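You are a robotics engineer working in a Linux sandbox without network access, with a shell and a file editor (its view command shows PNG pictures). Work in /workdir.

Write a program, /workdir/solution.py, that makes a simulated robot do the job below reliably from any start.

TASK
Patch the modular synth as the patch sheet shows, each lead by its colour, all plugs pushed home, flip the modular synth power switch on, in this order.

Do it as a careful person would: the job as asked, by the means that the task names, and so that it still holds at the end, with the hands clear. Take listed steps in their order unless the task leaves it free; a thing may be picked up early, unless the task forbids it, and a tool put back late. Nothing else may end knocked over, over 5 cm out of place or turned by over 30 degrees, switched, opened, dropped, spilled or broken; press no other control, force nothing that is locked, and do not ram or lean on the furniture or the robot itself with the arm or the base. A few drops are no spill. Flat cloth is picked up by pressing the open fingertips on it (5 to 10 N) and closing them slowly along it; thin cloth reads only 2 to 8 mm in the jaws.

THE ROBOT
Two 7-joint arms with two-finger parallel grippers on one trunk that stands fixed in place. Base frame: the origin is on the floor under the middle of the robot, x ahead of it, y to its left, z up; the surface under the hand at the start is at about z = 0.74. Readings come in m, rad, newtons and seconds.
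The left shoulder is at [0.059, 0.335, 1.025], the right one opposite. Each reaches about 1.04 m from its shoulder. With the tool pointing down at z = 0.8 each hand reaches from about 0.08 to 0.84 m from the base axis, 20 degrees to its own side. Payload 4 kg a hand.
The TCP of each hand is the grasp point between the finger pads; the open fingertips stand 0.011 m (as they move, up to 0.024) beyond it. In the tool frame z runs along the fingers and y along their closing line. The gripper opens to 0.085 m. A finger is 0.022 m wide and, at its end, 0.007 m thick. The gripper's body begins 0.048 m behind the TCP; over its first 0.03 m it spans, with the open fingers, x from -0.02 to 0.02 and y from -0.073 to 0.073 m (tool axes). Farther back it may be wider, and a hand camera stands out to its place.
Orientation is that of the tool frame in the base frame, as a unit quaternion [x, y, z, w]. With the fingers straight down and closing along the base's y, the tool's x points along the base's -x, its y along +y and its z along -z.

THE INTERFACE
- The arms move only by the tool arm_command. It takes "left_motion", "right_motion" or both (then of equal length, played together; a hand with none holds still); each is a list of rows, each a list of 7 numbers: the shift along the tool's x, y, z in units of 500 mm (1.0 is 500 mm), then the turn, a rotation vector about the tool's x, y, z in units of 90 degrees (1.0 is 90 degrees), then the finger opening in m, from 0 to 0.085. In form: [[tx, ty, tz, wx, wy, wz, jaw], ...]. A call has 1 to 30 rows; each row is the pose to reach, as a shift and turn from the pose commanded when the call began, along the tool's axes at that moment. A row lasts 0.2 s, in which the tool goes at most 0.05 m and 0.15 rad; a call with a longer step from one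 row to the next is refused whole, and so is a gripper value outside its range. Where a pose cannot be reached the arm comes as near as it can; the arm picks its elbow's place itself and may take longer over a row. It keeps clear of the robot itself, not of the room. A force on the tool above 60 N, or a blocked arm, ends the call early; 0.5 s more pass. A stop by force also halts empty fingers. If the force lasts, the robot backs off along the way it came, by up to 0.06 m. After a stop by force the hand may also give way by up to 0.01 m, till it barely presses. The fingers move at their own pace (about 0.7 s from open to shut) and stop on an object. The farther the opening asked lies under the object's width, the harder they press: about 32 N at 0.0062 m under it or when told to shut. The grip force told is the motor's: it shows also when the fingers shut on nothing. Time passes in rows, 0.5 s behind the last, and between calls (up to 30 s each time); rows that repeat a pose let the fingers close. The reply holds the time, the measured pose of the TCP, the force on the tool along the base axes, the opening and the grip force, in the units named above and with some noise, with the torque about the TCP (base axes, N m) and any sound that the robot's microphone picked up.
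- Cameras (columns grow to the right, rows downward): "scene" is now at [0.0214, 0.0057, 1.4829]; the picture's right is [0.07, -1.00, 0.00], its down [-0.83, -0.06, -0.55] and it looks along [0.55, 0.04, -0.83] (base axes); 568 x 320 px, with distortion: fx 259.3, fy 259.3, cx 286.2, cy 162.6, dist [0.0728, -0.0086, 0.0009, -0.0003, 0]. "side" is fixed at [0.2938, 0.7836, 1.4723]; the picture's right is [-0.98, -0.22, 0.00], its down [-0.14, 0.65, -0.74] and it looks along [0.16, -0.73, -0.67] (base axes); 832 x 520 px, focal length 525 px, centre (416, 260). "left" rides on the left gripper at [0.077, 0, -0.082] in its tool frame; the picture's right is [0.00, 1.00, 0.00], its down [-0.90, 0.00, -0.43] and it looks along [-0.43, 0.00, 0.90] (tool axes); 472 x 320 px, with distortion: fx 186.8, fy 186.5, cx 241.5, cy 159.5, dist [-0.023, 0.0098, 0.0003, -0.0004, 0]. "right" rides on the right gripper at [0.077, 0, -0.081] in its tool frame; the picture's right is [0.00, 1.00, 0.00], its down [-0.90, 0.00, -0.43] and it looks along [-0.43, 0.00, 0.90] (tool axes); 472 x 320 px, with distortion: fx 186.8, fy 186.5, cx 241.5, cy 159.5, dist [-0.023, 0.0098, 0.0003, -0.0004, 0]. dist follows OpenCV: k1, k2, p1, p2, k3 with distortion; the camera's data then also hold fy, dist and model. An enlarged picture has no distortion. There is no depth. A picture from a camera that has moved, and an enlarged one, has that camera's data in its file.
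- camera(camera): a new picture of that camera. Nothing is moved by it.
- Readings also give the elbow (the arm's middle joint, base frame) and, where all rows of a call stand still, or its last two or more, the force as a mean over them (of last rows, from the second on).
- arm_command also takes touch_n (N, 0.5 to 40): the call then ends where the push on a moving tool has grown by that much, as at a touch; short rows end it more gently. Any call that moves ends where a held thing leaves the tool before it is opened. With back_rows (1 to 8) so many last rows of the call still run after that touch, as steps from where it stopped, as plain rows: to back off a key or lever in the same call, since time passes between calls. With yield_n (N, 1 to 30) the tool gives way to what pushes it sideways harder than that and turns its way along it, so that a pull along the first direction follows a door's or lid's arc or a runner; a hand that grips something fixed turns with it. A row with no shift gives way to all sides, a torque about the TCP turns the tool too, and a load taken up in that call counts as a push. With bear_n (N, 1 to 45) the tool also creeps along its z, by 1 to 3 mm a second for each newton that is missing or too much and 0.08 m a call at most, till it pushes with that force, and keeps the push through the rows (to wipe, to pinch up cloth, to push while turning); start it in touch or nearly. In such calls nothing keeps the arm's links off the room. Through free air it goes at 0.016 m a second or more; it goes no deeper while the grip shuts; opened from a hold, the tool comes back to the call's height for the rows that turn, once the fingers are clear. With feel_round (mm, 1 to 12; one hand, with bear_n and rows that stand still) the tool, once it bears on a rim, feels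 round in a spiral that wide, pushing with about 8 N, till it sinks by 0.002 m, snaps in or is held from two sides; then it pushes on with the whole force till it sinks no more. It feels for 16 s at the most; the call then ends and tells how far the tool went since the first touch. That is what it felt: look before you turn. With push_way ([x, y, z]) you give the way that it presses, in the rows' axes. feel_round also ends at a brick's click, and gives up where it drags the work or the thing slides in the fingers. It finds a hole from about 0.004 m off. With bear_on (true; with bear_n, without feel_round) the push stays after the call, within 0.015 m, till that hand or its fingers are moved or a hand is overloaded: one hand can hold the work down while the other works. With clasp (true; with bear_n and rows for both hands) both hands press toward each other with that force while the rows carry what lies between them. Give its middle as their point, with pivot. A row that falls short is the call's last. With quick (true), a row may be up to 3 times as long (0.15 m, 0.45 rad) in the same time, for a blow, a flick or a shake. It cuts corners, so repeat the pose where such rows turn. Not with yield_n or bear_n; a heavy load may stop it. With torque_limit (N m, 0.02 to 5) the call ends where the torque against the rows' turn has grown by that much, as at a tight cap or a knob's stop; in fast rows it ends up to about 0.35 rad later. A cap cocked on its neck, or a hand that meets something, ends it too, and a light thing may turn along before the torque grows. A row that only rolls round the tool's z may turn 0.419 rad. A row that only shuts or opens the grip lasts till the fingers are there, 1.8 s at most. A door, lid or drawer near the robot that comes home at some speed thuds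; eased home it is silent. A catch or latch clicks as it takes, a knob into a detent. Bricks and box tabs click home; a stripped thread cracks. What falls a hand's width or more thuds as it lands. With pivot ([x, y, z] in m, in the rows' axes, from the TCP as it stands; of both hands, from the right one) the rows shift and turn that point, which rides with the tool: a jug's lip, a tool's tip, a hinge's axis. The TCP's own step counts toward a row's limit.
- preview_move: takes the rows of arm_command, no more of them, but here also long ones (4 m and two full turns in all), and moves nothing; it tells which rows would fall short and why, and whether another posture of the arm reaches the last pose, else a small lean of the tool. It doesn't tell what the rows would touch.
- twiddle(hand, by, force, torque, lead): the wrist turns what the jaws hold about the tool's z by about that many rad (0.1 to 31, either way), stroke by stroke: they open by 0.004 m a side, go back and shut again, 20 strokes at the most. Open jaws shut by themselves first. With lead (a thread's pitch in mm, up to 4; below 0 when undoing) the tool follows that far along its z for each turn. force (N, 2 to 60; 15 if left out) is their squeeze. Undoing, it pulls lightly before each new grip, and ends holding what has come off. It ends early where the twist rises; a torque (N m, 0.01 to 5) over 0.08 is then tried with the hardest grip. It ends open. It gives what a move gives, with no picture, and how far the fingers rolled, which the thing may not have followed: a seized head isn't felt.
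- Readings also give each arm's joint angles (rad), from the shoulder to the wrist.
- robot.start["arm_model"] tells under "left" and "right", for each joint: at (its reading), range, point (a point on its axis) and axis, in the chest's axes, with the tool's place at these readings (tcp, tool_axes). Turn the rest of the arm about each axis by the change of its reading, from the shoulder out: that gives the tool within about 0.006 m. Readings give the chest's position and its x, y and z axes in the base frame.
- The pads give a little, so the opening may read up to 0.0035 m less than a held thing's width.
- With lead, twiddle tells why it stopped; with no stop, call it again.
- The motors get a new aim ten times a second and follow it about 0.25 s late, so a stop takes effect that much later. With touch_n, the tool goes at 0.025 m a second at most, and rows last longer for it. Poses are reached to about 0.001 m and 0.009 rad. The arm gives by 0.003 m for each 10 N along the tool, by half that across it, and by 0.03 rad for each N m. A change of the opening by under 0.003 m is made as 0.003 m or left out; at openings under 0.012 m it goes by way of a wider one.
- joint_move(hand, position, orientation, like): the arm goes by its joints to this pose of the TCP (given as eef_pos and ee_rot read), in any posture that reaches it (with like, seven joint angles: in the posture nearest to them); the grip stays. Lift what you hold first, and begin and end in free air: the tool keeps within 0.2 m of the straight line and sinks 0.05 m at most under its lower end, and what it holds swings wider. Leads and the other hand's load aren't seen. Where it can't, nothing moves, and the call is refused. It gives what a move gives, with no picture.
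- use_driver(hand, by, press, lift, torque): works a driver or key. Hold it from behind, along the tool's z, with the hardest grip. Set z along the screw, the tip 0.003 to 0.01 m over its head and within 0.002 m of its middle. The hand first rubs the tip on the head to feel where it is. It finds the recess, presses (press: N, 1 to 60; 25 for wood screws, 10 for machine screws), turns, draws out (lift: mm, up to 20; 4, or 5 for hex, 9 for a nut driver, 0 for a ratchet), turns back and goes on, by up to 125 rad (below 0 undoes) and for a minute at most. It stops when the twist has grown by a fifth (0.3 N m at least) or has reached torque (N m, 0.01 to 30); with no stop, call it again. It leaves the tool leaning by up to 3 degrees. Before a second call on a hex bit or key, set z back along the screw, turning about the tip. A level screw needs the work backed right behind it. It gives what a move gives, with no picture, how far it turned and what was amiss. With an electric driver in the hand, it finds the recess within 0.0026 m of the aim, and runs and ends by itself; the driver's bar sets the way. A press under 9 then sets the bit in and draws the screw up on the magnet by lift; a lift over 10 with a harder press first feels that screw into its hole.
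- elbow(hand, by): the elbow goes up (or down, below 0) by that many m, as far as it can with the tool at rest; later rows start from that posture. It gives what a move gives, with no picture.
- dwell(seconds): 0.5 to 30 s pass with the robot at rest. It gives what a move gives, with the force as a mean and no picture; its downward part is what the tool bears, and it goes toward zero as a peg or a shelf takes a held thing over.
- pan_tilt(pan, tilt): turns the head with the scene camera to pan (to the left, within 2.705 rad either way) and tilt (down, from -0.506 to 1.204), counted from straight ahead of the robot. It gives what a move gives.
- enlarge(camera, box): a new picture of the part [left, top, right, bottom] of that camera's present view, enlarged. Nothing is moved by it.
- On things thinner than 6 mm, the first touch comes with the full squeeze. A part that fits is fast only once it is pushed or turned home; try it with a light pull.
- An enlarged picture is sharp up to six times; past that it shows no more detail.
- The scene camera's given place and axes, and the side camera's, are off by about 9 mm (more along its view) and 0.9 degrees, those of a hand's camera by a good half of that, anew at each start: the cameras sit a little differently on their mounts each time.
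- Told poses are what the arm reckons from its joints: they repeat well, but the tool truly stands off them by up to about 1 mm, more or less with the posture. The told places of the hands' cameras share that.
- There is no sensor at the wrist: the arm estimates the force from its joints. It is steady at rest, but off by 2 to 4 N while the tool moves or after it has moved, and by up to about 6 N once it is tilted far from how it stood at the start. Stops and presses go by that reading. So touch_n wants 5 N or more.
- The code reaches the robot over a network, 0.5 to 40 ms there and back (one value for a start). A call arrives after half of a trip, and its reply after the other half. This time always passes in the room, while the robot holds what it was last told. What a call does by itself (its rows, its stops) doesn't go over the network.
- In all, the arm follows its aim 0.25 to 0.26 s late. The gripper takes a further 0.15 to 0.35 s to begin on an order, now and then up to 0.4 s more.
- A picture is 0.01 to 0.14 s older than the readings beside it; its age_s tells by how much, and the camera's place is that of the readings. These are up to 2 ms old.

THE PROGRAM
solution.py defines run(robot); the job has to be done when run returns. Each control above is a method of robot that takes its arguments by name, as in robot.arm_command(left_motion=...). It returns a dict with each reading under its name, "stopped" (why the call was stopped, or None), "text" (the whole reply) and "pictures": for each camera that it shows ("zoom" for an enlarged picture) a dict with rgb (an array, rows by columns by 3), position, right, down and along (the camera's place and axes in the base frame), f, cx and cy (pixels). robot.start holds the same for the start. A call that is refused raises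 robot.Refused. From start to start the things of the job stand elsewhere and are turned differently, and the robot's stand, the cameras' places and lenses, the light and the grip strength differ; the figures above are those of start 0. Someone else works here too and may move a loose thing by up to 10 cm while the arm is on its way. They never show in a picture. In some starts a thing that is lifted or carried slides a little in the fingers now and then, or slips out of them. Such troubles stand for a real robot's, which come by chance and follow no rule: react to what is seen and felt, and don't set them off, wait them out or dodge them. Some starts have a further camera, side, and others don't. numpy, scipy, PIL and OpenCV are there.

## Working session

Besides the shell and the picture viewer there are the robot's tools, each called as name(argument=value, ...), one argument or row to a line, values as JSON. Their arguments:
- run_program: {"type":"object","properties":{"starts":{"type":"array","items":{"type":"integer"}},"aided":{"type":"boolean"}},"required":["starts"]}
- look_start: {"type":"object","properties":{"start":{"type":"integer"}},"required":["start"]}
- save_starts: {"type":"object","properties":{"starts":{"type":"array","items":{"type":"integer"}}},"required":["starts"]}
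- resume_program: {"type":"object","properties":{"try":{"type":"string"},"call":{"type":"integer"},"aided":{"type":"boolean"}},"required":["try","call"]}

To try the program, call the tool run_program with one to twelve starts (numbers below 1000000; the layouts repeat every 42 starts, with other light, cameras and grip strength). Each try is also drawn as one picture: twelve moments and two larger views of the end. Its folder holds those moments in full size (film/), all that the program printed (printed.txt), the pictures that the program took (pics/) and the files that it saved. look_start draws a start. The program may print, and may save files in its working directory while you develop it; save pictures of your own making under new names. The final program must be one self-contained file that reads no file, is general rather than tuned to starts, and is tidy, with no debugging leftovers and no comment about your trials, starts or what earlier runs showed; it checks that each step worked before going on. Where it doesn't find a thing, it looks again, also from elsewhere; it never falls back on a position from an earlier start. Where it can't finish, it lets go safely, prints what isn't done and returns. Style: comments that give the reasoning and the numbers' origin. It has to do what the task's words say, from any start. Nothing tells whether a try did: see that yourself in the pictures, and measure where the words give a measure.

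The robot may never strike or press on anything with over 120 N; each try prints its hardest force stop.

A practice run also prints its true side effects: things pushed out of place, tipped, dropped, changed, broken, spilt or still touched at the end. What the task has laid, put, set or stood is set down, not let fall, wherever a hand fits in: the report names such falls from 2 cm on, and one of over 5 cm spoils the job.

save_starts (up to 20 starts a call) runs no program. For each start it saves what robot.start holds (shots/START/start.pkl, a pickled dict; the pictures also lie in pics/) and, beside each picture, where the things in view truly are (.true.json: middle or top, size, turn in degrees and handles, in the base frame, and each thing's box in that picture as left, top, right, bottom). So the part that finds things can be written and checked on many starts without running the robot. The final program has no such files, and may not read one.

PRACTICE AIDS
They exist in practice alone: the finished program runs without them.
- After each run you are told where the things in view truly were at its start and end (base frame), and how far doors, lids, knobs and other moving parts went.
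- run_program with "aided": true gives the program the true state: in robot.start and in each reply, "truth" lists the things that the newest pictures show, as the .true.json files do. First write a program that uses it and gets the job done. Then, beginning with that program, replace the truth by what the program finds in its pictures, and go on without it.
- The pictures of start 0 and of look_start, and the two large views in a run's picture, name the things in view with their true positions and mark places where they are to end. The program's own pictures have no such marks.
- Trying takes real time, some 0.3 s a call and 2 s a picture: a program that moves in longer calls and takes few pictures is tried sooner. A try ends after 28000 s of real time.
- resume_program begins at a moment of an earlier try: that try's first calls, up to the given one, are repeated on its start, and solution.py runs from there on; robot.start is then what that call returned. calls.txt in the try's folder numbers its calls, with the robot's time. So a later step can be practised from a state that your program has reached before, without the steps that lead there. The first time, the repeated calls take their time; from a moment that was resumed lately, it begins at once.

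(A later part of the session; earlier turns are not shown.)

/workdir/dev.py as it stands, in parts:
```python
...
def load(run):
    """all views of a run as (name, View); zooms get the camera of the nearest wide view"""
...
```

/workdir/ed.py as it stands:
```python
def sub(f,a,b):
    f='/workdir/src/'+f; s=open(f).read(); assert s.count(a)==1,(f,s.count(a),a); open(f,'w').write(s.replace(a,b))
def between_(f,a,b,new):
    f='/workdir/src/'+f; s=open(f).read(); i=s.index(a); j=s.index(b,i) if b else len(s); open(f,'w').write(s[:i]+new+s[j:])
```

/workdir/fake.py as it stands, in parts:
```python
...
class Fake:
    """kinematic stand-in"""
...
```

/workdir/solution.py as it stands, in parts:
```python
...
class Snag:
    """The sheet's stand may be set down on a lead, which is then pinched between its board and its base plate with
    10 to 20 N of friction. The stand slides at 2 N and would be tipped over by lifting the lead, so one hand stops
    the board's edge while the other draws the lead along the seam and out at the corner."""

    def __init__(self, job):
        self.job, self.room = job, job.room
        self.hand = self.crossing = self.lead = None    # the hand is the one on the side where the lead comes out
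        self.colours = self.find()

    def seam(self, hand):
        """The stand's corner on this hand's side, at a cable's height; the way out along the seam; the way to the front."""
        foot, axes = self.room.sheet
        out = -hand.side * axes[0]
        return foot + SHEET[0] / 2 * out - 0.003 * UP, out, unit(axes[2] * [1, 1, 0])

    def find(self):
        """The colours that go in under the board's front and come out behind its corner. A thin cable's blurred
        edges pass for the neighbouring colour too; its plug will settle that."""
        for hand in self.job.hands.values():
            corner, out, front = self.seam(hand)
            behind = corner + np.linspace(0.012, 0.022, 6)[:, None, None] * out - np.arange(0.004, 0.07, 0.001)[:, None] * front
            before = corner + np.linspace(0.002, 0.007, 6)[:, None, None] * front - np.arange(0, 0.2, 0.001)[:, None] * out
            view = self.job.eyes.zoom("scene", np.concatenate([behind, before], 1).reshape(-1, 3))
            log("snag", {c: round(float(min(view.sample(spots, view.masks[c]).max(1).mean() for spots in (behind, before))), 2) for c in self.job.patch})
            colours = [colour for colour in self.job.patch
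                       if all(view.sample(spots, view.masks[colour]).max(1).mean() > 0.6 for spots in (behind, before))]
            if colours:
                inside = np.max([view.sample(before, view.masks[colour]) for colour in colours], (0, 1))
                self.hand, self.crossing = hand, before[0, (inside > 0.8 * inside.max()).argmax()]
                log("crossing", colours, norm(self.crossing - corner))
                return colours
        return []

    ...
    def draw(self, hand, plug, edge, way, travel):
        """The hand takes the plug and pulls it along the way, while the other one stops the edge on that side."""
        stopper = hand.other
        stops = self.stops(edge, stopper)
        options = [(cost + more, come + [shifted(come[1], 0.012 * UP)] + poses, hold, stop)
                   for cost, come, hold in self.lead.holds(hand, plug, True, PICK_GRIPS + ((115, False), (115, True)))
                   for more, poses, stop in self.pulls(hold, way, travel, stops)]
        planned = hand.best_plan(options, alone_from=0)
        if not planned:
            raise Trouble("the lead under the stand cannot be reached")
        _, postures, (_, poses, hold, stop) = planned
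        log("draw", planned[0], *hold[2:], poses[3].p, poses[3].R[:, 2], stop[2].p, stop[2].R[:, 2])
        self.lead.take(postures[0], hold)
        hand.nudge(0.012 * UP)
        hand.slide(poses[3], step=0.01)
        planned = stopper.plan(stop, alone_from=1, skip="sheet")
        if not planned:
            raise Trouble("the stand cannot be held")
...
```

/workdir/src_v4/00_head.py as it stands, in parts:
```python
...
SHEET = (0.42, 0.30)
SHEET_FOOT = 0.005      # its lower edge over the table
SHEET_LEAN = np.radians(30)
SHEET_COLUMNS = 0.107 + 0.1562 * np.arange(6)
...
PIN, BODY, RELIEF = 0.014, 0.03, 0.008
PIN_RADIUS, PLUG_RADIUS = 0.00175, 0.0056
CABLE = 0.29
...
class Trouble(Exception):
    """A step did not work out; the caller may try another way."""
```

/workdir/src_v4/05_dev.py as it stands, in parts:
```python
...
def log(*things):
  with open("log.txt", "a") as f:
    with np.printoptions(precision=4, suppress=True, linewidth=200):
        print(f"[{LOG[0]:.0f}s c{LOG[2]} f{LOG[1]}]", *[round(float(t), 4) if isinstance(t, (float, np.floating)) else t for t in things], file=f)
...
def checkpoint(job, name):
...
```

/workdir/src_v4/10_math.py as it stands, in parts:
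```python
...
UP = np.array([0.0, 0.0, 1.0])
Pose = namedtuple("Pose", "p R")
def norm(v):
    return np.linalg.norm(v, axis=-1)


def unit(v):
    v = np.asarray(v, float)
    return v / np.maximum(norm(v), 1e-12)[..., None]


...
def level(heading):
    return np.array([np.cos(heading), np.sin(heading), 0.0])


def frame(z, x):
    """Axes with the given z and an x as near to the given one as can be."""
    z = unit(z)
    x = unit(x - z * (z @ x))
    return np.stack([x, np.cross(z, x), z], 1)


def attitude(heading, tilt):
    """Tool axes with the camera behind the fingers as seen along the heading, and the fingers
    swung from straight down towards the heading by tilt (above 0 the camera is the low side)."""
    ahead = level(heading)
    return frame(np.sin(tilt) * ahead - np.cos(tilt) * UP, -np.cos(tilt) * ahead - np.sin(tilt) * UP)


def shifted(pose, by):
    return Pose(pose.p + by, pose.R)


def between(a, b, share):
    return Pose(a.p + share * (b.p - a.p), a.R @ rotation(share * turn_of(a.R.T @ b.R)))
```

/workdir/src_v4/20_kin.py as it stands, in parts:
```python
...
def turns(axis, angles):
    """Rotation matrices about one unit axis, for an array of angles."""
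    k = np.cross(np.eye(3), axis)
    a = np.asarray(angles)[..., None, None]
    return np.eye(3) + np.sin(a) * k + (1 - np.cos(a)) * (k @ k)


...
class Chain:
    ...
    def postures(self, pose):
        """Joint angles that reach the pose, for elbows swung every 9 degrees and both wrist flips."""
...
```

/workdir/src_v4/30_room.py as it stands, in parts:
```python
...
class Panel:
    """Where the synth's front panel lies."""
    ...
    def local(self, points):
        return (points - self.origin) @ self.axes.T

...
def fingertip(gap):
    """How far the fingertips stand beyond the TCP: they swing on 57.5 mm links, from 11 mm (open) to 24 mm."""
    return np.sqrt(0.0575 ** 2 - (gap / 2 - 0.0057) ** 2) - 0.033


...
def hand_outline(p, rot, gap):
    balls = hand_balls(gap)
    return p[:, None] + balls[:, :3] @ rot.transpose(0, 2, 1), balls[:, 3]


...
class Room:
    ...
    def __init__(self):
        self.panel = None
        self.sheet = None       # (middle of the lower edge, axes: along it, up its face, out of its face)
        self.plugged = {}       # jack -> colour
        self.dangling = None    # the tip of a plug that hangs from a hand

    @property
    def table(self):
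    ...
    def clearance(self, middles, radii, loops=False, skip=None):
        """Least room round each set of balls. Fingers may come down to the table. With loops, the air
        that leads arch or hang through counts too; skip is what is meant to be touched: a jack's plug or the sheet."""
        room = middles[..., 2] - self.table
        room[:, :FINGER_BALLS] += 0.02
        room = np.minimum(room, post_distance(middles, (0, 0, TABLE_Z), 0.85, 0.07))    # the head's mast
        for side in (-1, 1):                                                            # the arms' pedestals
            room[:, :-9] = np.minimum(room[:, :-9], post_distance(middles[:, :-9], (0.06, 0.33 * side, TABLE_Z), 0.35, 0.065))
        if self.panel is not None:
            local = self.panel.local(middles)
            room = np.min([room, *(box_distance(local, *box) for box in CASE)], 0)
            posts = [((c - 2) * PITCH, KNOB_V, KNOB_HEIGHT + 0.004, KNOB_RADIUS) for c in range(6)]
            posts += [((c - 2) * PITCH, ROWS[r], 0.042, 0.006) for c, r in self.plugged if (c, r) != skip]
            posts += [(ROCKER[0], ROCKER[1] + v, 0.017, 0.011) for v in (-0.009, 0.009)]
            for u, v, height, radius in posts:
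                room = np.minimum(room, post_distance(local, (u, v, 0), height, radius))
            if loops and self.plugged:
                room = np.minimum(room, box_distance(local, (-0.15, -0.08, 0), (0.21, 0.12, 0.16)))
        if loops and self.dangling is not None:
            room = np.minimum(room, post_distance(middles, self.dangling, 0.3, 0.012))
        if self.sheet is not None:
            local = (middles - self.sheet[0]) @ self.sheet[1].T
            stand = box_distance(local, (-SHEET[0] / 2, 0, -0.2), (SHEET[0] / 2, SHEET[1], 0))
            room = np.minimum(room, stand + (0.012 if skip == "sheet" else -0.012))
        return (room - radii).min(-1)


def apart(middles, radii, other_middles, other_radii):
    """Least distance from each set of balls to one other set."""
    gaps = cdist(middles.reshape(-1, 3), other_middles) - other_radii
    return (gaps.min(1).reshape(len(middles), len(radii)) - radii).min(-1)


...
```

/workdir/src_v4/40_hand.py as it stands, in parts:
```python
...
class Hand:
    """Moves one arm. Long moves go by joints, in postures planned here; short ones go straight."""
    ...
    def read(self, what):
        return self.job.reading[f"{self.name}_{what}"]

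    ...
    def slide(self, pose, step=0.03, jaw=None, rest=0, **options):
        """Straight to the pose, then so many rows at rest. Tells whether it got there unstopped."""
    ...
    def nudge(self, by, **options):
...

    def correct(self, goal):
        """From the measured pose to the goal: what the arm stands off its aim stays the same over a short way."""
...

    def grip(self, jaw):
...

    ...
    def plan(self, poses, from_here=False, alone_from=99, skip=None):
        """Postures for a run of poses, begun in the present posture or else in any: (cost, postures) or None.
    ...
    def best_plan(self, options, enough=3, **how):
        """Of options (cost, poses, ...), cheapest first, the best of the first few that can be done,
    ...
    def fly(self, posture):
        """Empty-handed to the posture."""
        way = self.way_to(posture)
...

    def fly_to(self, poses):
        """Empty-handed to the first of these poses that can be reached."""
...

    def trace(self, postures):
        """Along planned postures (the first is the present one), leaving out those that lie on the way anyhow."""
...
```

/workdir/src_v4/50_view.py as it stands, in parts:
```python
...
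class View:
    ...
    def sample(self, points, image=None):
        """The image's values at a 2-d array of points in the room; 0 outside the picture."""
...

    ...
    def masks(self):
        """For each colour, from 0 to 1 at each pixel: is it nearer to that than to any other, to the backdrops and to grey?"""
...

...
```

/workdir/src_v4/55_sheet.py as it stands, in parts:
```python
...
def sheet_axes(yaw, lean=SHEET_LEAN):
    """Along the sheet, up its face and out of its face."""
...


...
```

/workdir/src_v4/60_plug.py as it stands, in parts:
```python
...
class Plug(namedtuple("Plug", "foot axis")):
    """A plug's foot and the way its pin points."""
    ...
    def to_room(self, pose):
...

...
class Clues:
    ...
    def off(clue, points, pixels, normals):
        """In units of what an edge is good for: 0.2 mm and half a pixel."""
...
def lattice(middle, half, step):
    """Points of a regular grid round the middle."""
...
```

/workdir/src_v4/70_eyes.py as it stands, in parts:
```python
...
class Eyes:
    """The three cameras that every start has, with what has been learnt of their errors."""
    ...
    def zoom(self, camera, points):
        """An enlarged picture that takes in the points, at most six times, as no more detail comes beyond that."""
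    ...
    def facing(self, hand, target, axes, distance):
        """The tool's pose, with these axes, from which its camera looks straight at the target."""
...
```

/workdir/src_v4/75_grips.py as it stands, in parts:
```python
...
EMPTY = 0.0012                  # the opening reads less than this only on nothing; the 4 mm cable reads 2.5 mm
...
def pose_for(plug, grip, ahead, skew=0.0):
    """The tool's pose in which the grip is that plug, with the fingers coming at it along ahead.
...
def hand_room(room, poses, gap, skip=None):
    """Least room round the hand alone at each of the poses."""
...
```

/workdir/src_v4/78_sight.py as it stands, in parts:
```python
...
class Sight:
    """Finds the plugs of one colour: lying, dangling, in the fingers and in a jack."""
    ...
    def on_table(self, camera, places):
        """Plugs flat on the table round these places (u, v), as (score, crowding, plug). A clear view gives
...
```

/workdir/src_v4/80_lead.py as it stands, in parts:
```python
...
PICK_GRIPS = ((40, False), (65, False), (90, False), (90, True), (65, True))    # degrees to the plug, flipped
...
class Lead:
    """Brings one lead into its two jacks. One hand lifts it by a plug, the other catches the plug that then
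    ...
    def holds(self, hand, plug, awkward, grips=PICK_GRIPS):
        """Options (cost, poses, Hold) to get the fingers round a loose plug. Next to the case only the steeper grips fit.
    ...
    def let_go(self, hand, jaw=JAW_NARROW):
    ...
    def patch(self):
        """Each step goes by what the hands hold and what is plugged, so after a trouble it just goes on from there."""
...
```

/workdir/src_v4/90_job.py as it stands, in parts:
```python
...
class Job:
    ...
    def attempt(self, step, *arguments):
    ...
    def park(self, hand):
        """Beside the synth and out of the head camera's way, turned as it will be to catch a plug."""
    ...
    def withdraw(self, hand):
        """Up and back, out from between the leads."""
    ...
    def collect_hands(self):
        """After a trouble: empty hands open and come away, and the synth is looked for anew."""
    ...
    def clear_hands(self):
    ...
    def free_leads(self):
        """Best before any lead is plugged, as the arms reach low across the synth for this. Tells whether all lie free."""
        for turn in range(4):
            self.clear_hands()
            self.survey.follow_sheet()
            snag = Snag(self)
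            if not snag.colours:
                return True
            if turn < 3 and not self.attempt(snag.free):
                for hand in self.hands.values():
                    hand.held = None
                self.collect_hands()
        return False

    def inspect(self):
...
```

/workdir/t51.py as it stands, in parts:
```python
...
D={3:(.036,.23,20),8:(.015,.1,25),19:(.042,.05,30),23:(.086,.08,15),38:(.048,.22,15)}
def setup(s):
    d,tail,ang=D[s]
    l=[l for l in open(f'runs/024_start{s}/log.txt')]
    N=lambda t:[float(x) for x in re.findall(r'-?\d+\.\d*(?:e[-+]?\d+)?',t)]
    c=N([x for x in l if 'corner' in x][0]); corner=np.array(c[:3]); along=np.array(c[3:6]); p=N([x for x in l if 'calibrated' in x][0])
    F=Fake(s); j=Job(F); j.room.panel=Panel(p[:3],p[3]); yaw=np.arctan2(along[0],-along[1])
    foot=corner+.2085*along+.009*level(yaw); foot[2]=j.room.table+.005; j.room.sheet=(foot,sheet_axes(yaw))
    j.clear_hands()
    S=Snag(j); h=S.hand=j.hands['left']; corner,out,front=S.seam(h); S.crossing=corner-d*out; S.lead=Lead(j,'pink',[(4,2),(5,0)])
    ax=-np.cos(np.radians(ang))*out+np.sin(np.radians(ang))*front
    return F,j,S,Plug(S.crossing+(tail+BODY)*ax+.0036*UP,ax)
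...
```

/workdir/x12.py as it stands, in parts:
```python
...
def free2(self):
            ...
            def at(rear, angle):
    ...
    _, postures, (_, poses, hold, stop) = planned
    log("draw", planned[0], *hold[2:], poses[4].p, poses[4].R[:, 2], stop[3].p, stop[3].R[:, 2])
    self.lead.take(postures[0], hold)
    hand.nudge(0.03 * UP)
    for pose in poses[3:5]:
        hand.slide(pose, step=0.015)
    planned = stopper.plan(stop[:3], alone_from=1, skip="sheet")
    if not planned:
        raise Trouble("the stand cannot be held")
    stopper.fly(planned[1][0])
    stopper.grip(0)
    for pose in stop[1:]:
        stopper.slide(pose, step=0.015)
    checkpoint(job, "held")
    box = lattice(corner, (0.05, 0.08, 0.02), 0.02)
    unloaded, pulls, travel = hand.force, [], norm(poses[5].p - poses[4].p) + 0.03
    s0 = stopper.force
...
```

```bash
cd /workdir && cat > src/85_snag.py <<'E'
# ---------------------------------------------------------------- a lead under the sheet's stand

class Snag:
    """The sheet's stand may be set down on a lead, which is then pinched between its board and its base plate with
    10 to 20 N of friction, while the stand itself slides at 2 N and would be tipped over by lifting the lead.
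    Pulled by one end, the cable only runs through that seam as through an eyelet. So the holder keeps the inner plug
    at the stand's corner and stops the board's edge with the same fingers, and the puller draws the outer plug away:
    the cable then works sideways along the seam and out at the corner."""

    def __init__(self, job):
        self.job, self.room = job, job.room
        self.lead = self.crossing = None
        foot, axes = self.room.sheet
        self.up, self.front = axes[1], unit(axes[2] * [1, 1, 0])
        for self.puller in job.hands.values():
            self.holder, self.out = self.puller.other, -self.puller.side * axes[0]
            self.corner = foot + SHEET[0] / 2 * self.out - 0.003 * UP       # at a lying cable's height
            self.colours = self.find()
            if self.colours:
                break

    def find(self):
        """The colours that go in under the board's front and come out behind its corner. A thin cable's blurred
        edges pass for the neighbouring colour too; its plug will settle that."""
        behind = self.corner + np.linspace(0.012, 0.022, 6)[:, None, None] * self.out - np.arange(0.004, 0.07, 0.001)[:, None] * self.front
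        before = self.corner + np.linspace(0.002, 0.007, 6)[:, None, None] * self.front - np.arange(0, 0.2, 0.001)[:, None] * self.out
        view = self.job.eyes.zoom("scene", np.concatenate([behind, before], 1).reshape(-1, 3))
        log("snag", {c: round(float(min(view.sample(spots, view.masks[c]).max(1).mean() for spots in (behind, before))), 2) for c in self.job.patch})
        colours = [colour for colour in self.job.patch
                   if all(view.sample(spots, view.masks[colour]).max(1).mean() > 0.6 for spots in (behind, before))]
        if colours:
            inside = np.max([view.sample(before, view.masks[colour]) for colour in colours], (0, 1))
            self.crossing = before[0, (inside > 0.8 * inside.max()).argmax()]
            log("crossing", colours, norm(self.crossing - self.corner))
        return colours

    def plug_near(self, hand, near, way):
        """(plug, colour) of the plug that lies that way from the corner; near the board it may show only to the hand's camera."""
        for camera in ("scene", hand.name):
            if camera != "scene":
                hand.fly_to([self.job.eyes.facing(hand, near, attitude(-hand.side * np.radians(turn), np.radians(tilt)), 0.3)
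                             for turn in (20, 0, 40) for tilt in (45, 60, 30)])
            found = [(score, plug, colour) for colour in self.colours
                     for score, _, plug in Sight(self.job, colour).on_table(camera, [self.room.panel.local(near)[:2]])
                     if way * (plug.foot - self.corner) @ self.out > 0 > way * (plug.foot - self.corner) @ self.front]
            if found:
                return max(found, key=lambda item: item[0])[1:]
        raise Trouble("a plug of the lead under the stand is not to be seen")

    def tail(self, plug):
        return norm(plug.at(-BODY) - self.crossing)

    def in_line(self, grip, way, length, turn=0.0, pitch=0.0, roll=0.0):
        """The pose that holds a plug just over the table, its cable leaving so far that way from the crossing."""
        axis = np.cos(pitch) * (np.cos(turn) * way + np.sin(turn) * self.front) - np.sin(pitch) * UP
        plug = Plug(self.crossing + length * way + (0.014 + 0.03 * pitch) * UP + BODY * unit(axis), unit(axis))
        return pose_for(plug, grip, -np.cos(roll) * UP - np.sin(roll) * self.front)

    # -- planning

    def stops(self):
        """Options (cost, poses) for the holder's fingers to come round the board's edge, 20 mm wide of it, and reach
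        16 mm past it. Low down is best: there they stand near the line of the pull and the stand does not swing round."""
        options = []
        for up, turn, tilt, side in itertools.product((0.04, 0.05), (30, 15, 45), (45, 55, 35, 65), (1, -1)):
            axes = attitude(np.arctan2(self.front[1], self.front[0]) + self.puller.side * np.radians(turn), -np.radians(tilt)) * [side, side, 1]
            pose = Pose(self.corner + up * self.up + 0.02 * self.out - (fingertip(0) - 0.016) * axes[:, 2], axes)
            poses = [shifted(pose, 0.012 * self.out - 0.045 * axes[:, 2]), shifted(pose, 0.012 * self.out), pose]
            planned = self.holder.plan(poses[:2], alone_from=0, skip="sheet")
            if planned:
                options.append((60 * up + abs(turn - 22) / 15 + 0.3 * planned[0], poses))
        return options

    def anchors(self, inner):
        """Options (cost, poses, Hold, stop, pay-out) to take the inner plug to a stop, its cable leaving towards the front.
        Where the cable is too short for that, it is first drawn further through the seam."""
        options = []
        for (cost, come, hold), (more, stop) in itertools.product(self.lead.holds(self.holder, inner, True), self.stops()):
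            plug = hold.grip.to_room(stop[2])
            if plug.axis @ self.front > -0.3 or min(plug.at(PIN)[2], plug.at(-BODY - RELIEF)[2]) < self.room.table + 0.006:
                continue
            lifted = shifted(come[1], 0.015 * UP)
            half_way = Pose(self.crossing + 0.05 * self.front + 0.05 * UP, between(lifted, stop[0], 0.5).R)
            short = max(self.tail(hold.grip.to_room(pose)) for pose in [half_way] + stop) + 0.008 - self.tail(inner)
            for slant in (45, 30) if short > 0 else (0,):
                way = -np.cos(np.radians(slant)) * self.out + np.sin(np.radians(slant)) * self.front
                # Drawn aslant, the cable also drifts inwards along the seam, by about a third of the way.
                pay = [self.in_line(hold.grip, way, self.tail(inner) + length) for length in (-0.008, 1.3 * short)] if slant else []
                options.append((cost + more + (45 - slant) / 15, come + [lifted] + pay + [half_way] + stop[:2], hold, [half_way] + stop, pay))
        return options

    def pulls(self, outer, way, stop):
        """Options (cost, poses, Hold) to swing the outer plug into the way of the pull, and draw it till the cable is straight.
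        A plug turned across the pull is held by the fingers' form, and does not slide out at 24 N as one in line does."""
        holder = hand_outline(np.array([pose.p for pose in stop]), np.array([pose.R for pose in stop]), 2 * PLUG_RADIUS)
        lengths = (self.tail(outer) - 0.01, norm(self.crossing - self.corner) + CABLE + 0.03)
        options = []
        for cost, come, hold in self.lead.holds(self.puller, outer, True, PICK_GRIPS + ((115, False), (115, True))):
            for turn, pitch, roll in itertools.product((0.8, 0), (0, 0.25, 0.5), (0, 0.3, 0.6)):
                poses = [self.in_line(hold.grip, way, length, turn, pitch, roll) for length in lengths]
                middles, radii = hand_outline(poses[0].p[None], poses[0].R[None], 2 * PLUG_RADIUS)
                room = apart(*holder, middles[0], radii).min()
                if room > 0.008 and all(len(self.puller.chain.postures(pose)) for pose in poses):
                    options.append((cost - 3 * turn + 4 * pitch + 2 * roll + 200 * max(0, 0.025 - room),
                                    come + [shifted(come[1], 0.012 * UP)] + poses, hold))
        return options

    # -- doing it

    def haul(self, hand, way, far_enough):
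        """In steps of 12 mm and with 27 N at most, then take the load off. Tells whether it got far enough."""
        unloaded = hand.force
        for _ in range(35):
            moved = hand.nudge(0.012 * way, step=0.004, rest=2)
            done = far_enough()
            log("pull", round((unloaded - hand.force) @ way, 1), hand.gap, hand.other.force, done)
            if done or not moved or (unloaded - hand.force) @ way > 27:
                break
        hand.nudge(-0.0015 * max((unloaded - hand.force) @ way, 0) * way)      # the two arms give 1.5 mm a newton
        return done

    def pay_out(self, poses):
        """The puller pinches the board by its edge, 20 mm deep, while the holder draws the cable through."""
        hand, options = self.puller, []
        for tilt, side in itertools.product(np.radians((35, 50, 20)), (1, -1)):
            ahead = -np.cos(tilt) * self.out - np.sin(tilt) * self.up
            axes = frame(ahead, side * np.cross(self.room.sheet[1][2], ahead))
            pose = Pose(self.corner + 0.045 * self.up - 0.02 * self.out - fingertip(0) * ahead, axes)
            options.append((len(options) / 4, [shifted(pose, -0.1 * ahead), shifted(pose, -0.05 * ahead)], pose))
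        self.holder.slide(poses[0], step=0.01)
        planned = hand.best_plan(options, skip="sheet")
        if not planned:
            raise Trouble("the stand cannot be held")
        _, postures, (_, come, pose) = planned
        hand.fly(postures[0])
        hand.grip(0.036)
        hand.slide(pose, step=0.015)
        hand.grip(0)
        log("pinch", hand.gap, hand.force, pose.R[:, 2])
        way = unit(poses[1].p - poses[0].p)
        done = EMPTY < hand.gap and self.haul(self.holder, way, lambda: (self.holder.pose.p - poses[1].p - hand.pose.p + pose.p) @ way > 0)
        hand.grip(0.036)
        hand.slide(come[0])
        if not done:
            raise Trouble("the cable does not come through under the stand")

    def set_down(self, hand, plug):
        options = []
        for roll in (0, 0.3, -0.3):
            pose = pose_for(Plug(np.r_[plug.foot[:2], self.room.table + PLUG_RADIUS + 0.002], plug.axis), hand.held, turns(plug.axis, roll) @ -UP)
            options.append((abs(roll), [shifted(pose, 0.02 * UP), pose]))
        planned = hand.best_plan(options, 1, from_here=True, skip="sheet")
        if planned:
            hand.trace(planned[1])
        self.lead.let_go(hand)
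        self.job.withdraw(hand)
        self.job.park(hand)

    def free(self):
        puller, holder = self.puller, self.holder
        outer, colour = self.plug_near(puller, self.corner + 0.08 * self.out, 1)
        self.colours, self.lead = [colour], Lead(self.job, colour, self.job.patch[colour])
        inner = self.plug_near(holder, self.crossing - 0.13 * self.out + 0.04 * self.front, -1)[0]
        log("plugs", colour, self.tail(outer), self.tail(inner))
        way = unit(self.out - 0.2 * self.front)     # from the crossing through the stop, so as not to swing the stand
        anchors = self.anchors(inner)
        for _ in range(6):
            anchor = holder.best_plan(anchors, alone_from=0, skip="sheet")
            pull = anchor and puller.best_plan(self.pulls(outer, way, anchor[2][3]), alone_from=0)
            if pull or not anchor:
                break
            anchors = [option for option in anchors if option[3][-1] is not anchor[2][3][-1]]
        if not pull:
            raise Trouble("the lead under the stand cannot be reached")
        _, _, hold, stop, pay = anchor[2]
        log("anchor", anchor[0], *hold[2:], stop[-1].R[:, 2], hold.grip.to_room(stop[-1]), len(pay))
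        log("draw", pull[0], *pull[2][2][2:], pull[2][1][3].R[:, 2], pull[2][2].grip.to_room(pull[2][1][3]).axis)
        self.job.park(puller)
        self.lead.take(anchor[1][0], hold)
        holder.nudge(0.015 * UP)
        if pay:
            checkpoint(self.job, "pay")  #DEV
            self.pay_out(pay)
            self.job.eyes.zoom("scene", lattice(self.corner, (0.1, 0.2, 0.02), 0.02))  #DEV
        self.lead.take(pull[1][0], pull[2][2])
        puller.nudge(0.012 * UP)
        puller.slide(pull[2][1][3], step=0.01)
        planned = holder.plan(stop[:3], from_here=True, skip="sheet", alone_from=0)
        if not planned:
            raise Trouble("the stand cannot be stopped")
        holder.trace(planned[1])
        holder.correct(stop[3])
        checkpoint(self.job, "held")  #DEV
        self.job.eyes.zoom("scene", lattice(self.corner, (0.1, 0.2, 0.02), 0.02))  #DEV

        def straight():
            ends = [hand.held.to_room(hand.pose).at(-BODY) for hand in (puller, holder)]
            log("span", norm(ends[0] - ends[1]))
            return norm(ends[0] - ends[1]) > CABLE - 0.003

        freed = self.haul(puller, way, straight)
        self.job.eyes.zoom("scene", lattice(self.corner, (0.1, 0.2, 0.02), 0.02))  #DEV
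        puller.nudge(-0.08 * way)
        for pose in stop[2:0:-1]:
            holder.slide(pose, step=0.015)
        # A lead that is still caught must stay within the cable's reach of the corner.
        self.set_down(puller, Plug(self.corner + 0.14 * self.out + (0.04 if freed else -0.03) * self.front, way))
        holder.slide(stop[0], step=0.015)
        self.set_down(holder, inner if freed else Plug(self.corner + 0.035 * self.front + BODY * inner.axis, inner.axis))
        self.job.eyes.zoom("scene", lattice(self.corner, (0.1, 0.2, 0.02), 0.02))  #DEV
E
cat > t53.py <<'E'
from fake import *
import re
from t51 import D
Snag.find=lambda s:['pink']
G=Snag.free.__globals__
def setup(s):
    d,tail,ang=D[s]
    l=[l for l in open(f'runs/024_start{s}/log.txt')]
    N=lambda t:[float(x) for x in re.findall(r'-?\d+\.\d*(?:e[-+]?\d+)?',t)]
    c=N([x for x in l if 'corner' in x][0]); corner=np.array(c[:3]); along=np.array(c[3:6]); p=N([x for x in l if 'calibrated' in x][0])
    F=Fake(s); j=Job(F); j.room.panel=Panel(p[:3],p[3]); yaw=np.arctan2(along[0],-along[1])
    foot=corner+.2085*along+.009*level(yaw); foot[2]=j.room.table+.005; j.room.sheet=(foot,sheet_axes(yaw))
    j.clear_hands(); j.patch={'pink':[(4,2),(5,0)]}
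    S=Snag(j); S.crossing=S.corner-d*S.out
    ax=-np.cos(np.radians(ang))*S.out+np.sin(np.radians(ang))*S.front
    P={-1:Plug(S.crossing+(tail+BODY)*ax+.0036*UP,ax),1:Plug(S.crossing-(.29-tail+BODY)*ax+.0036*UP,-ax)}
    S.plug_near=lambda h,n,w:(P[w],'pink')
    return F,j,S
def take(self,posture,hold):
    hand=hold.hand; hand.fly(posture); hand.slide(pose_for(hold.plug,hold.grip,hold.ahead,hold.skew)); hand.grip(.011); hand.held=hold.grip
Lead.take=take
Hand.check_hold=lambda s:None
G['EMPTY']=-1
G['log']=lambda *a:print(*[np.round(x,3) if isinstance(x,(float,np.ndarray)) else (np.round(x.foot,3),np.round(x.axis,2)) if isinstance(x,Plug) else x for x in a]) if a[0] in('anchor','draw','TROUBLE','pinch') else None
G['checkpoint']=lambda *a:None
Eyes.zoom=lambda *a:None
import time
for s in map(int,sys.argv[1:]):
    F,j,S=setup(s); print('==',s); t=time.time()
    print(j.attempt(S.free),time.time()-t)
E
export OMP_NUM_THREADS=1; cat fake.py | head -50; python t53.py 3 8 19 23 38
```

```text
from dev import *
class Fake:
    """kinematic stand-in"""
    class Refused(Exception): pass
    def __init__(s,n):
        s.start=pickle.load(open(f'/workdir/shots/{n}/start.pkl','rb')); s.r=dict(s.start); s.C=chains(n); s.t=0; s.n=0
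    def set(s,h,q):
        p,R=(a[0] for a in s.C[h].forward(q[None])[:2]); s.t+=.5+3*abs(q-s.r[h+'_joint angles']).max(); s.n+=1
        s.r=dict(s.r); s.r.update({h+'_joint angles':q,h+'_eef_pos':p,h+'_ee_rot':Rotation.from_matrix(R).as_quat(),'time_s':s.t,'stopped':None,'text':''}); return s.r
    def joint_move(s,hand,position,orientation,like): return s.set(hand,np.array(like))
    def arm_command(s,left_motion=None,right_motion=None,**k):
        h='left' if left_motion else 'right'; rows=left_motion or right_motion; c=s.C[h]; q=np.array(s.r[h+'_joint angles'],float)
        p,R=(a[0] for a in c.forward(q[None])[:2]); short=False
        for row in rows:
            g=Pose(p+R@np.array(row[:3])*.5,R@rotation(np.array(row[3:6])*np.pi/2))
            for _ in range(6):
                pp,rot,pts,ax=(a[0] for a in c.forward(q[None])); miss=np.r_[g.p-pp,turn_of(g.R@rot.T)]
                J=np.c_[np.cross(ax,pp-pts),ax]; q=np.clip(q+J@np.linalg.solve(J.T@J+1e-4*np.eye(6),miss),c.low,c.high)
        if norm(miss)>.003: print('   short',h,miss,q)
        s.set(h,q); s.r[h+'_finger_gap']=max(rows[-1][6],.0112); return s.r
    def dwell(s,seconds): return s.r
== 3
TROUBLE the lead under the stand cannot be reached
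False 10.787925481796265
== 8
anchor 9.542 (array([0.019, 0.   , 0.02 ]), array([1., 0., 0.])) [ 0.  0. -1.] 0 0.022 [ 0.629  0.323 -0.707] (array([0.759, 0.139, 0.781]), array([0.63, 0.32, 0.71])) 0
draw 0.284 (array([0.019, 0.   , 0.02 ]), array([1., 0., 0.])) [-0. -0. -1.] 0 0.022 [-0.  0. -1.] [-0.794  0.608  0.   ]
True 4.5819621086120605
== 19
TROUBLE the lead under the stand cannot be reached
False 0.572700023651123
== 23
TROUBLE the lead under the stand cannot be reached
False 0.5488383769989014
== 38
TROUBLE the lead under the stand cannot be reached
False 7.366934537887573
```

```bash
cd /workdir && sed -i 's/^for s in map(int,sys.argv\[1:\]):/for s in map(int,sys.argv[1:] if __name__=="__main__" else []):/' t53.py && cat > t54.py <<'E'
from t53 import *
for s in map(int,sys.argv[1:]):
    F,j,S=setup(s); S.lead=Lead(j,'pink',j.patch['pink']); inner=S.plug_near(0,0,-1)[0]; outer=S.plug_near(0,0,1)[0]
    H=S.lead.holds(S.holder,inner,True); st=S.stops(); A=S.anchors(inner)
    print('==',s,'corner',S.corner.round(3),'inner',j.room.panel.local(inner.foot).round(3),'holds',len(H),'stops',len(st),'anchors',len(A))
    print(Counter((round(np.degrees(np.arctan2(h.grip.axis[0],h.grip.axis[2]))),h.skew,round(h.ahead[2],2)) for _,_,h in H))
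    print([(round(c,1),p[2].R[:,2].round(2).tolist(),round(p[2].R[2,0],1)) for c,p in st][:12])
    fails=Counter()
    for o in sorted(A,key=lambda o:o[0])[:40]:
        k=next((k for k in range(2,len(o[1])+1) if not S.holder.plan(o[1][:k],alone_from=0,skip='sheet')),0); fails[k,len(o[1])]+=1
    print('fail at',fails)
    way=unit(S.out-.2*S.front)
    print('outer holds',len(S.lead.holds(S.puller,outer,True,PICK_GRIPS + ((115, False), (115, True)))),[len(S.pulls(outer,way,p)) for c,p in st[:6]])
E
export OMP_NUM_THREADS=1; python t54.py 3 19 23 38
```

```text
== 3 corner [0.818 0.213 0.742] inner [ 0.021  0.193 -0.056] holds 12 stops 12 anchors 60
Counter({(90, 0, np.float64(-1.0)): 1, (90, -0.55, np.float64(-1.0)): 1, (90, -0.3, np.float64(-1.0)): 1, (90, 0.3, np.float64(-1.0)): 1, (90, 0.55, np.float64(-1.0)): 1, (90, 0, np.float64(-0.96)): 1, (-90, 0, np.float64(-1.0)): 1, (-90, -0.55, np.float64(-1.0)): 1, (-90, -0.3, np.float64(-1.0)): 1, (-90, 0.3, np.float64(-1.0)): 1, (-90, 0.55, np.float64(-1.0)): 1, (-90, 0, np.float64(-0.96)): 1})
[(np.float64(3.6), [0.76, 0.31, -0.57], np.float64(0.8)), (np.float64(3.6), [0.76, 0.31, -0.57], np.float64(-0.8)), (np.float64(3.6), [0.84, 0.34, -0.42], np.float64(0.9)), (np.float64(4.6), [0.65, 0.49, -0.57], np.float64(0.8)), (np.float64(4.6), [0.65, 0.49, -0.57], np.float64(-0.8)), (np.float64(4.5), [0.72, 0.55, -0.42], np.float64(0.9)), (np.float64(4.2), [0.76, 0.31, -0.57], np.float64(0.8)), (np.float64(4.2), [0.76, 0.31, -0.57], np.float64(-0.8)), (np.float64(4.1), [0.84, 0.34, -0.42], np.float64(0.9)), (np.float64(5.2), [0.65, 0.49, -0.57], np.float64(0.8)), (np.float64(5.2), [0.65, 0.49, -0.57], np.float64(-0.8)), (np.float64(5.1), [0.72, 0.55, -0.42], np.float64(0.9))]
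fail at Counter({(4, 6): 40})
outer holds 0 [0, 0, 0, 0, 0, 0]
== 19 corner [ 0.658 -0.007  0.741] inner [ 0.089  0.237 -0.056] holds 0 stops 42 anchors 0
Counter()
[(np.float64(3.1), [0.55, 0.44, -0.71], np.float64(0.7)), (np.float64(3.1), [0.55, 0.44, -0.71], np.float64(-0.7)), (np.float64(3.1), [0.64, 0.51, -0.57], np.float64(0.8)), (np.float64(3.1), [0.64, 0.51, -0.57], np.float64(-0.8)), (np.float64(3.1), [0.45, 0.36, -0.82], np.float64(0.6)), (np.float64(3.1), [0.45, 0.36, -0.82], np.float64(-0.6)), (np.float64(3.2), [0.71, 0.57, -0.42], np.float64(0.9)), (np.float64(3.0), [0.65, 0.29, -0.71], np.float64(0.7)), (np.float64(3.0), [0.65, 0.29, -0.71], np.float64(-0.7)), (np.float64(3.0), [0.75, 0.33, -0.57], np.float64(0.8)), (np.float64(3.1), [0.75, 0.33, -0.57], np.float64(-0.8)), (np.float64(3.0), [0.52, 0.23, -0.82], np.float64(0.6))]
fail at Counter()
outer holds 29 [458, 483, 484, 487, 454, 469]
== 23 corner [0.733 0.181 0.741] inner [ 0.049  0.214 -0.056] holds 0 stops 32 anchors 0
Counter()
[(np.float64(3.2), [0.58, 0.41, -0.71], np.float64(0.7)), (np.float64(3.2), [0.58, 0.41, -0.71], np.float64(-0.7)), (np.float64(3.2), [0.67, 0.47, -0.57], np.float64(0.8)), (np.float64(3.3), [0.47, 0.33, -0.82], np.float64(0.6)), (np.float64(3.3), [0.47, 0.33, -0.82], np.float64(-0.6)), (np.float64(3.2), [0.66, 0.24, -0.71], np.float64(0.7)), (np.float64(3.2), [0.77, 0.28, -0.57], np.float64(0.8)), (np.float64(3.2), [0.54, 0.2, -0.82], np.float64(0.6)), (np.float64(3.2), [0.54, 0.2, -0.82], np.float64(-0.6)), (np.float64(4.2), [0.45, 0.54, -0.71], np.float64(0.7)), (np.float64(4.2), [0.45, 0.54, -0.71], np.float64(-0.7)), (np.float64(4.2), [0.52, 0.63, -0.57], np.float64(0.8))]
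fail at Counter()
outer holds 27 [210, 234, 253, 180, 192, 163]
== 38 corner [0.707 0.315 0.743] inner [ 0.102  0.197 -0.056] holds 12 stops 18 anchors 96
Counter({(90, 0, np.float64(-1.0)): 1, (90, -0.55, np.float64(-1.0)): 1, (90, -0.3, np.float64(-1.0)): 1, (90, 0.3, np.float64(-1.0)): 1, (90, 0.55, np.float64(-1.0)): 1, (90, 0, np.float64(-0.96)): 1, (-90, 0, np.float64(-1.0)): 1, (-90, -0.55, np.float64(-1.0)): 1, (-90, -0.3, np.float64(-1.0)): 1, (-90, 0.3, np.float64(-1.0)): 1, (-90, 0.55, np.float64(-1.0)): 1, (-90, 0, np.float64(-0.96)): 1})
[(np.float64(3.9), [0.58, 0.4, -0.71], np.float64(0.7)), (np.float64(3.9), [0.58, 0.4, -0.71], np.float64(-0.7)), (np.float64(3.5), [0.68, 0.46, -0.57], np.float64(0.8)), (np.float64(3.4), [0.75, 0.51, -0.42], np.float64(0.9)), (np.float64(3.8), [0.77, 0.27, -0.57], np.float64(0.8)), (np.float64(4.6), [0.46, 0.54, -0.71], np.float64(0.7)), (np.float64(4.6), [0.46, 0.54, -0.71], np.float64(-0.7)), (np.float64(4.5), [0.53, 0.62, -0.57], np.float64(0.8)), (np.float64(4.5), [0.53, 0.62, -0.57], np.float64(-0.8)), (np.float64(4.4), [0.59, 0.69, -0.42], np.float64(0.9)), (np.float64(4.0), [0.68, 0.46, -0.57], np.float64(0.8)), (np.float64(4.0), [0.75, 0.51, -0.42], np.float64(0.9))]
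fail at Counter({(4, 6): 20, (0, 6): 13, (5, 6): 7})
outer holds 8 [0, 0, 0, 0, 0, 0]
```

```bash
cd /workdir && grep -h -e "inner\|outer" runs/03[59]_start{3,8,38}/log.txt | cut -c1-170 | head; ls runs/025_start23/*.pkl runs/024_start19/*.pkl; python - <<'E'
from ed import *
sub('30_room.py','''        self.dangling = None    # the tip of a plug that hangs from a hand
''','''        self.dangling = None    # the tip of a plug that hangs from a hand
        self.berth = 0.012      # kept from the sheet, as its place is known less well than the panel's
''')
sub('30_room.py','''stand + (0.012 if skip == "sheet" else -0.012))''','''stand + (0.012 if skip == "sheet" else -self.berth))''')
sub('85_snag.py','''            half_way = Pose(self.crossing + 0.05 * self.front + 0.05 * UP, between(lifted, stop[0], 0.5).R)
''','''            inside = np.clip(self.tail(inner) - 0.1, 0, 0.1)
            half_way = Pose(self.crossing - inside * self.out + 0.045 * self.front + 0.05 * UP, stop[0].R)
''')
E
python - <<'E'
s=open('/workdir/t53.py').read()
s=s.replace("    S.plug_near=","""    O={3:([0.8681,0.2683,0.7452],[0.3454,0.9385,0]),38:([0.727,0.3831,.746],[0.1022,0.9948,0]),8:([0.7853,0.2993,.745],[0.19,0.9818,0])}
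    if s in O: P[1]=Plug(*map(np.array,O[s]))
    j.room.berth=0
    S.plug_near=""").replace("    j.clear_hands(); j.patch","""    if s in (3,8,38): j.room.sheet=pickle.load(open(glob.glob(f'runs/035_start{s}/state*prepared.pkl')[0],'rb'))['sheet']
    j.clear_hands(); j.patch""").replace("import re","import re,glob")
open('/workdir/t53.py','w').write(s)
E
sed -i 's/^    print(\[(round(c,1).*$//; s/^    print(Counter((round.*$/    print([(round(np.degrees(np.arctan2(h.grip.axis[0],h.grip.axis[2]))),h.skew,round(float(h.ahead[2]),2)) for _,_,h in H][:8])/' t54.py; export OMP_NUM_THREADS=1; python t54.py 3 19 23 38
```

```text
[77s c44 f0] outer pink Plug(foot=array([0.8681, 0.2683, 0.7452]), axis=array([0.3454, 0.9385, 0.0002]))
[176s c105 f0] outer pink Plug(foot=array([0.8237, 0.3556, 0.7452]), axis=array([-0.1523,  0.9883, -0.0001]))
[182s c114 f0] outer pink Plug(foot=array([0.8237, 0.3557, 0.7452]), axis=array([-0.1515,  0.9885, -0.0004]))
[77s c44 f0] inner [(np.float64(0.6879648537910541), array([ 0.7239, -0.0646,  0.7447]), 'pink')]
[77s c45 f0] outer pink Plug(foot=array([0.7853, 0.2993, 0.7451]), axis=array([ 0.19  ,  0.9818, -0.0002]))
[111s c72 f0] outer pink Plug(foot=array([0.6922, 0.2963, 0.7451]), axis=array([-0.489 ,  0.8723, -0.    ]))
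[78s c45 f0] outer purple Plug(foot=array([0.727 , 0.3831, 0.7466]), axis=array([0.1022, 0.9948, 0.0001]))
[78s c45 f0] inner [(np.float64(0.8837892180978436), array([0.6631, 0.0251, 0.7468]), 'purple'), (np.float64(0.7656124955192256), array([0.6465, 0.1036, 0.7468]), 'pink')
runs/025_start23/state0038_prepared.pkl
runs/025_start23/state0057_gripped.pkl
== 3 corner [0.818 0.213 0.742] inner [ 0.021  0.193 -0.056] holds 12 stops 12 anchors 60
[(90, 0, -1.0), (90, -0.55, -1.0), (90, -0.3, -1.0), (90, 0.3, -1.0), (90, 0.55, -1.0), (90, 0, -0.96), (-90, 0, -1.0), (-90, -0.55, -1.0)]
fail at Counter({(0, 6): 40})
outer holds 2 [0, 0, 0, 0, 0, 0]
== 19 corner [ 0.658 -0.007  0.741] inner [ 0.089  0.237 -0.056] holds 12 stops 42 anchors 484
[(65, 0, -0.96), (90, 0, -1.0), (90, -0.3, -1.0), (90, 0.3, -1.0), (90, 0.55, -1.0), (90, 0, -0.96), (-90, 0, -1.0), (-90, -0.3, -1.0)]
fail at Counter({(0, 8): 32, (6, 8): 8})
outer holds 30 [464, 492, 492, 496, 460, 476]
== 23 corner [0.733 0.181 0.741] inner [ 0.049  0.214 -0.056] holds 2 stops 32 anchors 60
[(90, 0, -0.96), (-90, 0, -0.96)]
fail at Counter({(4, 8): 15, (6, 8): 14, (0, 8): 7, (5, 8): 4})
outer holds 27 [210, 234, 253, 180, 192, 163]
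== 38 corner [0.706 0.315 0.744] inner [ 0.102  0.196 -0.056] holds 12 stops 20 anchors 108
[(90, 0, -1.0), (90, -0.55, -1.0), (90, -0.3, -1.0), (90, 0.3, -1.0), (90, 0.55, -1.0), (90, 0, -0.96), (-90, 0, -1.0), (-90, -0.55, -1.0)]
fail at Counter({(4, 6): 23, (0, 6): 17})
outer holds 17 [0, 0, 0, 0, 0, 0]ls: cannot access 'runs/024_start19/*.pkl': No such file or directory
```

```bash
cd /workdir && cat > t55.py <<'E'
from t53 import *
for s in map(int,sys.argv[1:]):
    F,j,S=setup(s); S.lead=Lead(j,'pink',j.patch['pink']); inner=S.plug_near(0,0,-1)[0]; outer=S.plug_near(0,0,1)[0]
    way=unit(S.out-.2*S.front); st=S.stops(); print('==',s,S.tail(outer),S.out,way)
    lengths = (S.tail(outer) - 0.01, norm(S.crossing - S.corner) + CABLE + 0.02)
    grips={round(np.degrees(np.arctan2(h.grip.axis[0],h.grip.axis[2]))):h.grip for _,_,h in S.lead.holds(S.puller,outer,True,PICK_GRIPS + ((115, False), (115, True)))}
    res=[]
    for (g,grip),turn,pitch,roll in itertools.product(grips.items(),(.8,0,-.8),(0,.3,.6,.9),(0,.3,.6,-.3)):
        P=[S.in_line(grip,way,l,turn,pitch,roll) for l in lengths]
        m,r=hand_outline(P[0].p[None],P[0].R[None],.011); reach=[len(S.puller.chain.postures(p))>0 for p in P]
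        if not reach[0]: continue
        best=max((apart(*hand_outline(np.array([p.p for p in ps]),np.array([p.R for p in ps]),.011),m[0],r)[::-1].round(3).tolist(),ps[2].R[:,2].round(2).tolist()) for _,ps in st)
        res.append((reach[1],*best,g,turn,pitch,roll,hand_room(j.room,P[:1],.011).round(3)))
    print(list(grips)); [print(r) for r in sorted(res,key=lambda r:(r[0],r[1]),reverse=True)[:6]]; [print(r) for r in sorted(res,key=lambda r:r[1],reverse=True)[:3]]
E
export OMP_NUM_THREADS=1; python t55.py 3 38
```

```text
== 3 0.07718994601329265 [ 0.1387  0.9903 -0.    ] [ 0.3302  0.9439 -0.    ]
[90, -90]
(True, [-0.003, -0.009, 0.007], [0.65, 0.49, -0.57], 90, 0.8, 0.9, 0.3, array([0.012]))
(True, [-0.003, -0.009, 0.007], [0.65, 0.49, -0.57], -90, 0.8, 0.9, 0.3, array([0.021]))
(True, [-0.004, -0.01, 0.006], [0.65, 0.49, -0.57], 90, 0.8, 0.9, 0.6, array([0.006]))
(True, [-0.004, -0.01, 0.006], [0.65, 0.49, -0.57], -90, 0.8, 0.9, 0.6, array([0.018]))
(True, [-0.012, -0.023, -0.003], [0.72, 0.55, -0.42], 90, 0.8, 0.6, 0.6, array([0.019]))
(True, [-0.014, -0.021, -0.004], [0.65, 0.49, -0.57], -90, 0.8, 0.6, 0.6, array([0.019]))
(False, [-0.002, -0.008, 0.009], [0.65, 0.49, -0.57], 90, 0.8, 0.6, 0, array([0.023]))
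(False, [-0.002, -0.008, 0.009], [0.65, 0.49, -0.57], -90, 0.8, 0.6, 0, array([0.023]))
(True, [-0.003, -0.009, 0.007], [0.65, 0.49, -0.57], 90, 0.8, 0.9, 0.3, array([0.012]))
== 38 0.08719665481333995 [-0.075   0.9972 -0.    ] [ 0.122   0.9925 -0.    ]
[90, -90, 115, -115]
(True, [0.004, -0.006, 0.019], [0.58, 0.4, -0.71], 115, 0.8, 0.9, 0.6, array([-0.052]))
(True, [0.004, -0.006, -0.0], [0.58, 0.4, -0.71], -115, 0.8, 0.9, 0.6, array([-0.015]))
(True, [0.003, -0.004, -0.002], [0.58, 0.4, -0.71], 115, 0.8, 0.6, 0.6, array([-0.016]))
(True, [0.003, -0.004, -0.019], [0.58, 0.4, -0.71], -115, 0.8, 0.6, 0.6, array([0.016]))
(True, [0.003, -0.007, 0.017], [0.58, 0.4, -0.71], 115, 0.8, 0.9, 0.3, array([-0.048]))
(True, [0.003, -0.007, 0.013], [0.58, 0.4, -0.71], -115, 0.8, 0.9, 0.3, array([-0.011]))
(False, [0.004, -0.003, 0.019], [0.46, 0.54, -0.71], 115, 0.8, 0.3, -0.3, array([0.028]))
(False, [0.004, -0.003, 0.019], [0.46, 0.54, -0.71], -115, 0.8, 0.3, -0.3, array([0.028]))
(True, [0.004, -0.006, 0.019], [0.58, 0.4, -0.71], 115, 0.8, 0.9, 0.6, array([-0.052]))
```

```bash
cd /workdir && python - <<'E'
from ed import *
between_('85_snag.py','    def stops(self):','    def anchors(self','''    def stops(self):
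        """Options (cost, poses) for the holder's fingers to reach 16 mm past the board's edge. They come round it high and
        wide, where there is room, and end low: there they stand near the line of the pull and the stand does not swing round."""
        options = []
        for turn, tilt, side in itertools.product((15, 30, 45), (45, 55, 35, 65), (1, -1)):
            axes = attitude(np.arctan2(self.front[1], self.front[0]) + self.puller.side * np.radians(turn), -np.radians(tilt)) * [side, side, 1]
            pose = Pose(self.corner + 0.04 * self.up + 0.016 * self.out - (fingertip(0) - 0.016) * axes[:, 2], axes)
            wide = shifted(pose, 0.03 * self.up + 0.014 * self.out)
            poses = [shifted(wide, -0.04 * axes[:, 2]), wide, shifted(pose, 0.03 * self.up), pose]
            planned = self.holder.plan(poses[:2], alone_from=0, skip="sheet")
            if planned and len(self.holder.chain.postures(pose)):
                options.append((turn / 10 + 0.3 * planned[0], poses))
        return options

''')
sub('85_snag.py','plug = hold.grip.to_room(stop[2])','plug = hold.grip.to_room(stop[-1])')
sub('85_snag.py','(self.tail(outer) - 0.01, norm(self.crossing - self.corner) + CABLE + 0.03)','(self.tail(outer) - 0.003, norm(self.crossing - self.corner) + CABLE + 0.015)')
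sub('85_snag.py','itertools.product((0.8, 0), (0, 0.25, 0.5), (0, 0.3, 0.6))','itertools.product((0.8, 0), (0, 0.3, 0.6, 0.9), (0, 0.3, 0.6))')
sub('85_snag.py','room > 0.008 and','room > 0.004 and')
sub('85_snag.py','''        holder.correct(stop[3])
''','''        for pose in stop[3:]:
            holder.correct(pose)
''')
sub('85_snag.py','for pose in stop[2:0:-1]:','for pose in stop[3:0:-1]:')
sub('85_snag.py','''        puller, holder = self.puller, self.holder
''','''        puller, holder = self.puller, self.holder
        self.room.berth = 0
''')
sub('90_job.py','''                self.collect_hands()
        return False''','''                self.collect_hands()
            self.room.berth = SHEET_BERTH
        return False''')
sub('30_room.py','''self.berth = 0.012      # kept from the sheet, as its place is known less well than the panel's''','self.berth = SHEET_BERTH')
sub('00_head.py','''SHEET_LEAN =''','''SHEET_BERTH = 0.012     # kept from it, as its place is known less well than the panel's
SHEET_LEAN =''')
E
export OMP_NUM_THREADS=1; python t53.py 3 8 19 23 38
```

```text
== 3
TROUBLE the lead under the stand cannot be reached
False 4.161352634429932
== 8
anchor 8.046 (array([0.019, 0.   , 0.02 ]), array([1., 0., 0.])) [ 0.  0. -1.] 0 0.022 [ 0.511  0.261 -0.819] (array([0.76 , 0.133, 0.779]), array([0.73, 0.37, 0.57])) 0
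draw 2.133 (array([0.016, 0.   , 0.032]), array([0.91, 0.  , 0.42])) [-0. -0. -1.] 0 0.022 [-0.082  0.063 -0.995] [-0.75   0.576 -0.326]
True 4.562583923339844
== 19
anchor 3.982 (array([0.019, 0.   , 0.02 ]), array([1., 0., 0.])) [ 0.  0. -1.] 0 0.022 [ 0.647  0.286 -0.707] (array([0.696, 0.02 , 0.781]), array([0.65, 0.29, 0.71])) 2
draw -0.254 (array([0.019, 0.   , 0.02 ]), array([1., 0., 0.])) [-0. -0. -1.] 0 0.022 [-0.  0. -1.] [-0.758  0.653  0.   ]
pinch 0.011 [0. 0. 0.] [-0.157 -0.854 -0.497]
True 6.397490739822388
== 23
TROUBLE the lead under the stand cannot be reached
False 2.368927478790283
== 38
anchor 12.572 (array([0.019, 0.   , 0.02 ]), array([1., 0., 0.])) [ 0.  0. -1.] 0 0.022 [ 0.534  0.621 -0.574] (array([0.737, 0.348, 0.788]), array([0.37, 0.43, 0.82])) 0
draw 8.658 (array([-0.016,  0.   ,  0.017]), array([-0.91,  0.  , -0.42])) [-0. -0. -1.] 0 0.022 [ 0.623 -0.63  -0.464] [-0.559  0.565 -0.607]
True 5.882807970046997
```

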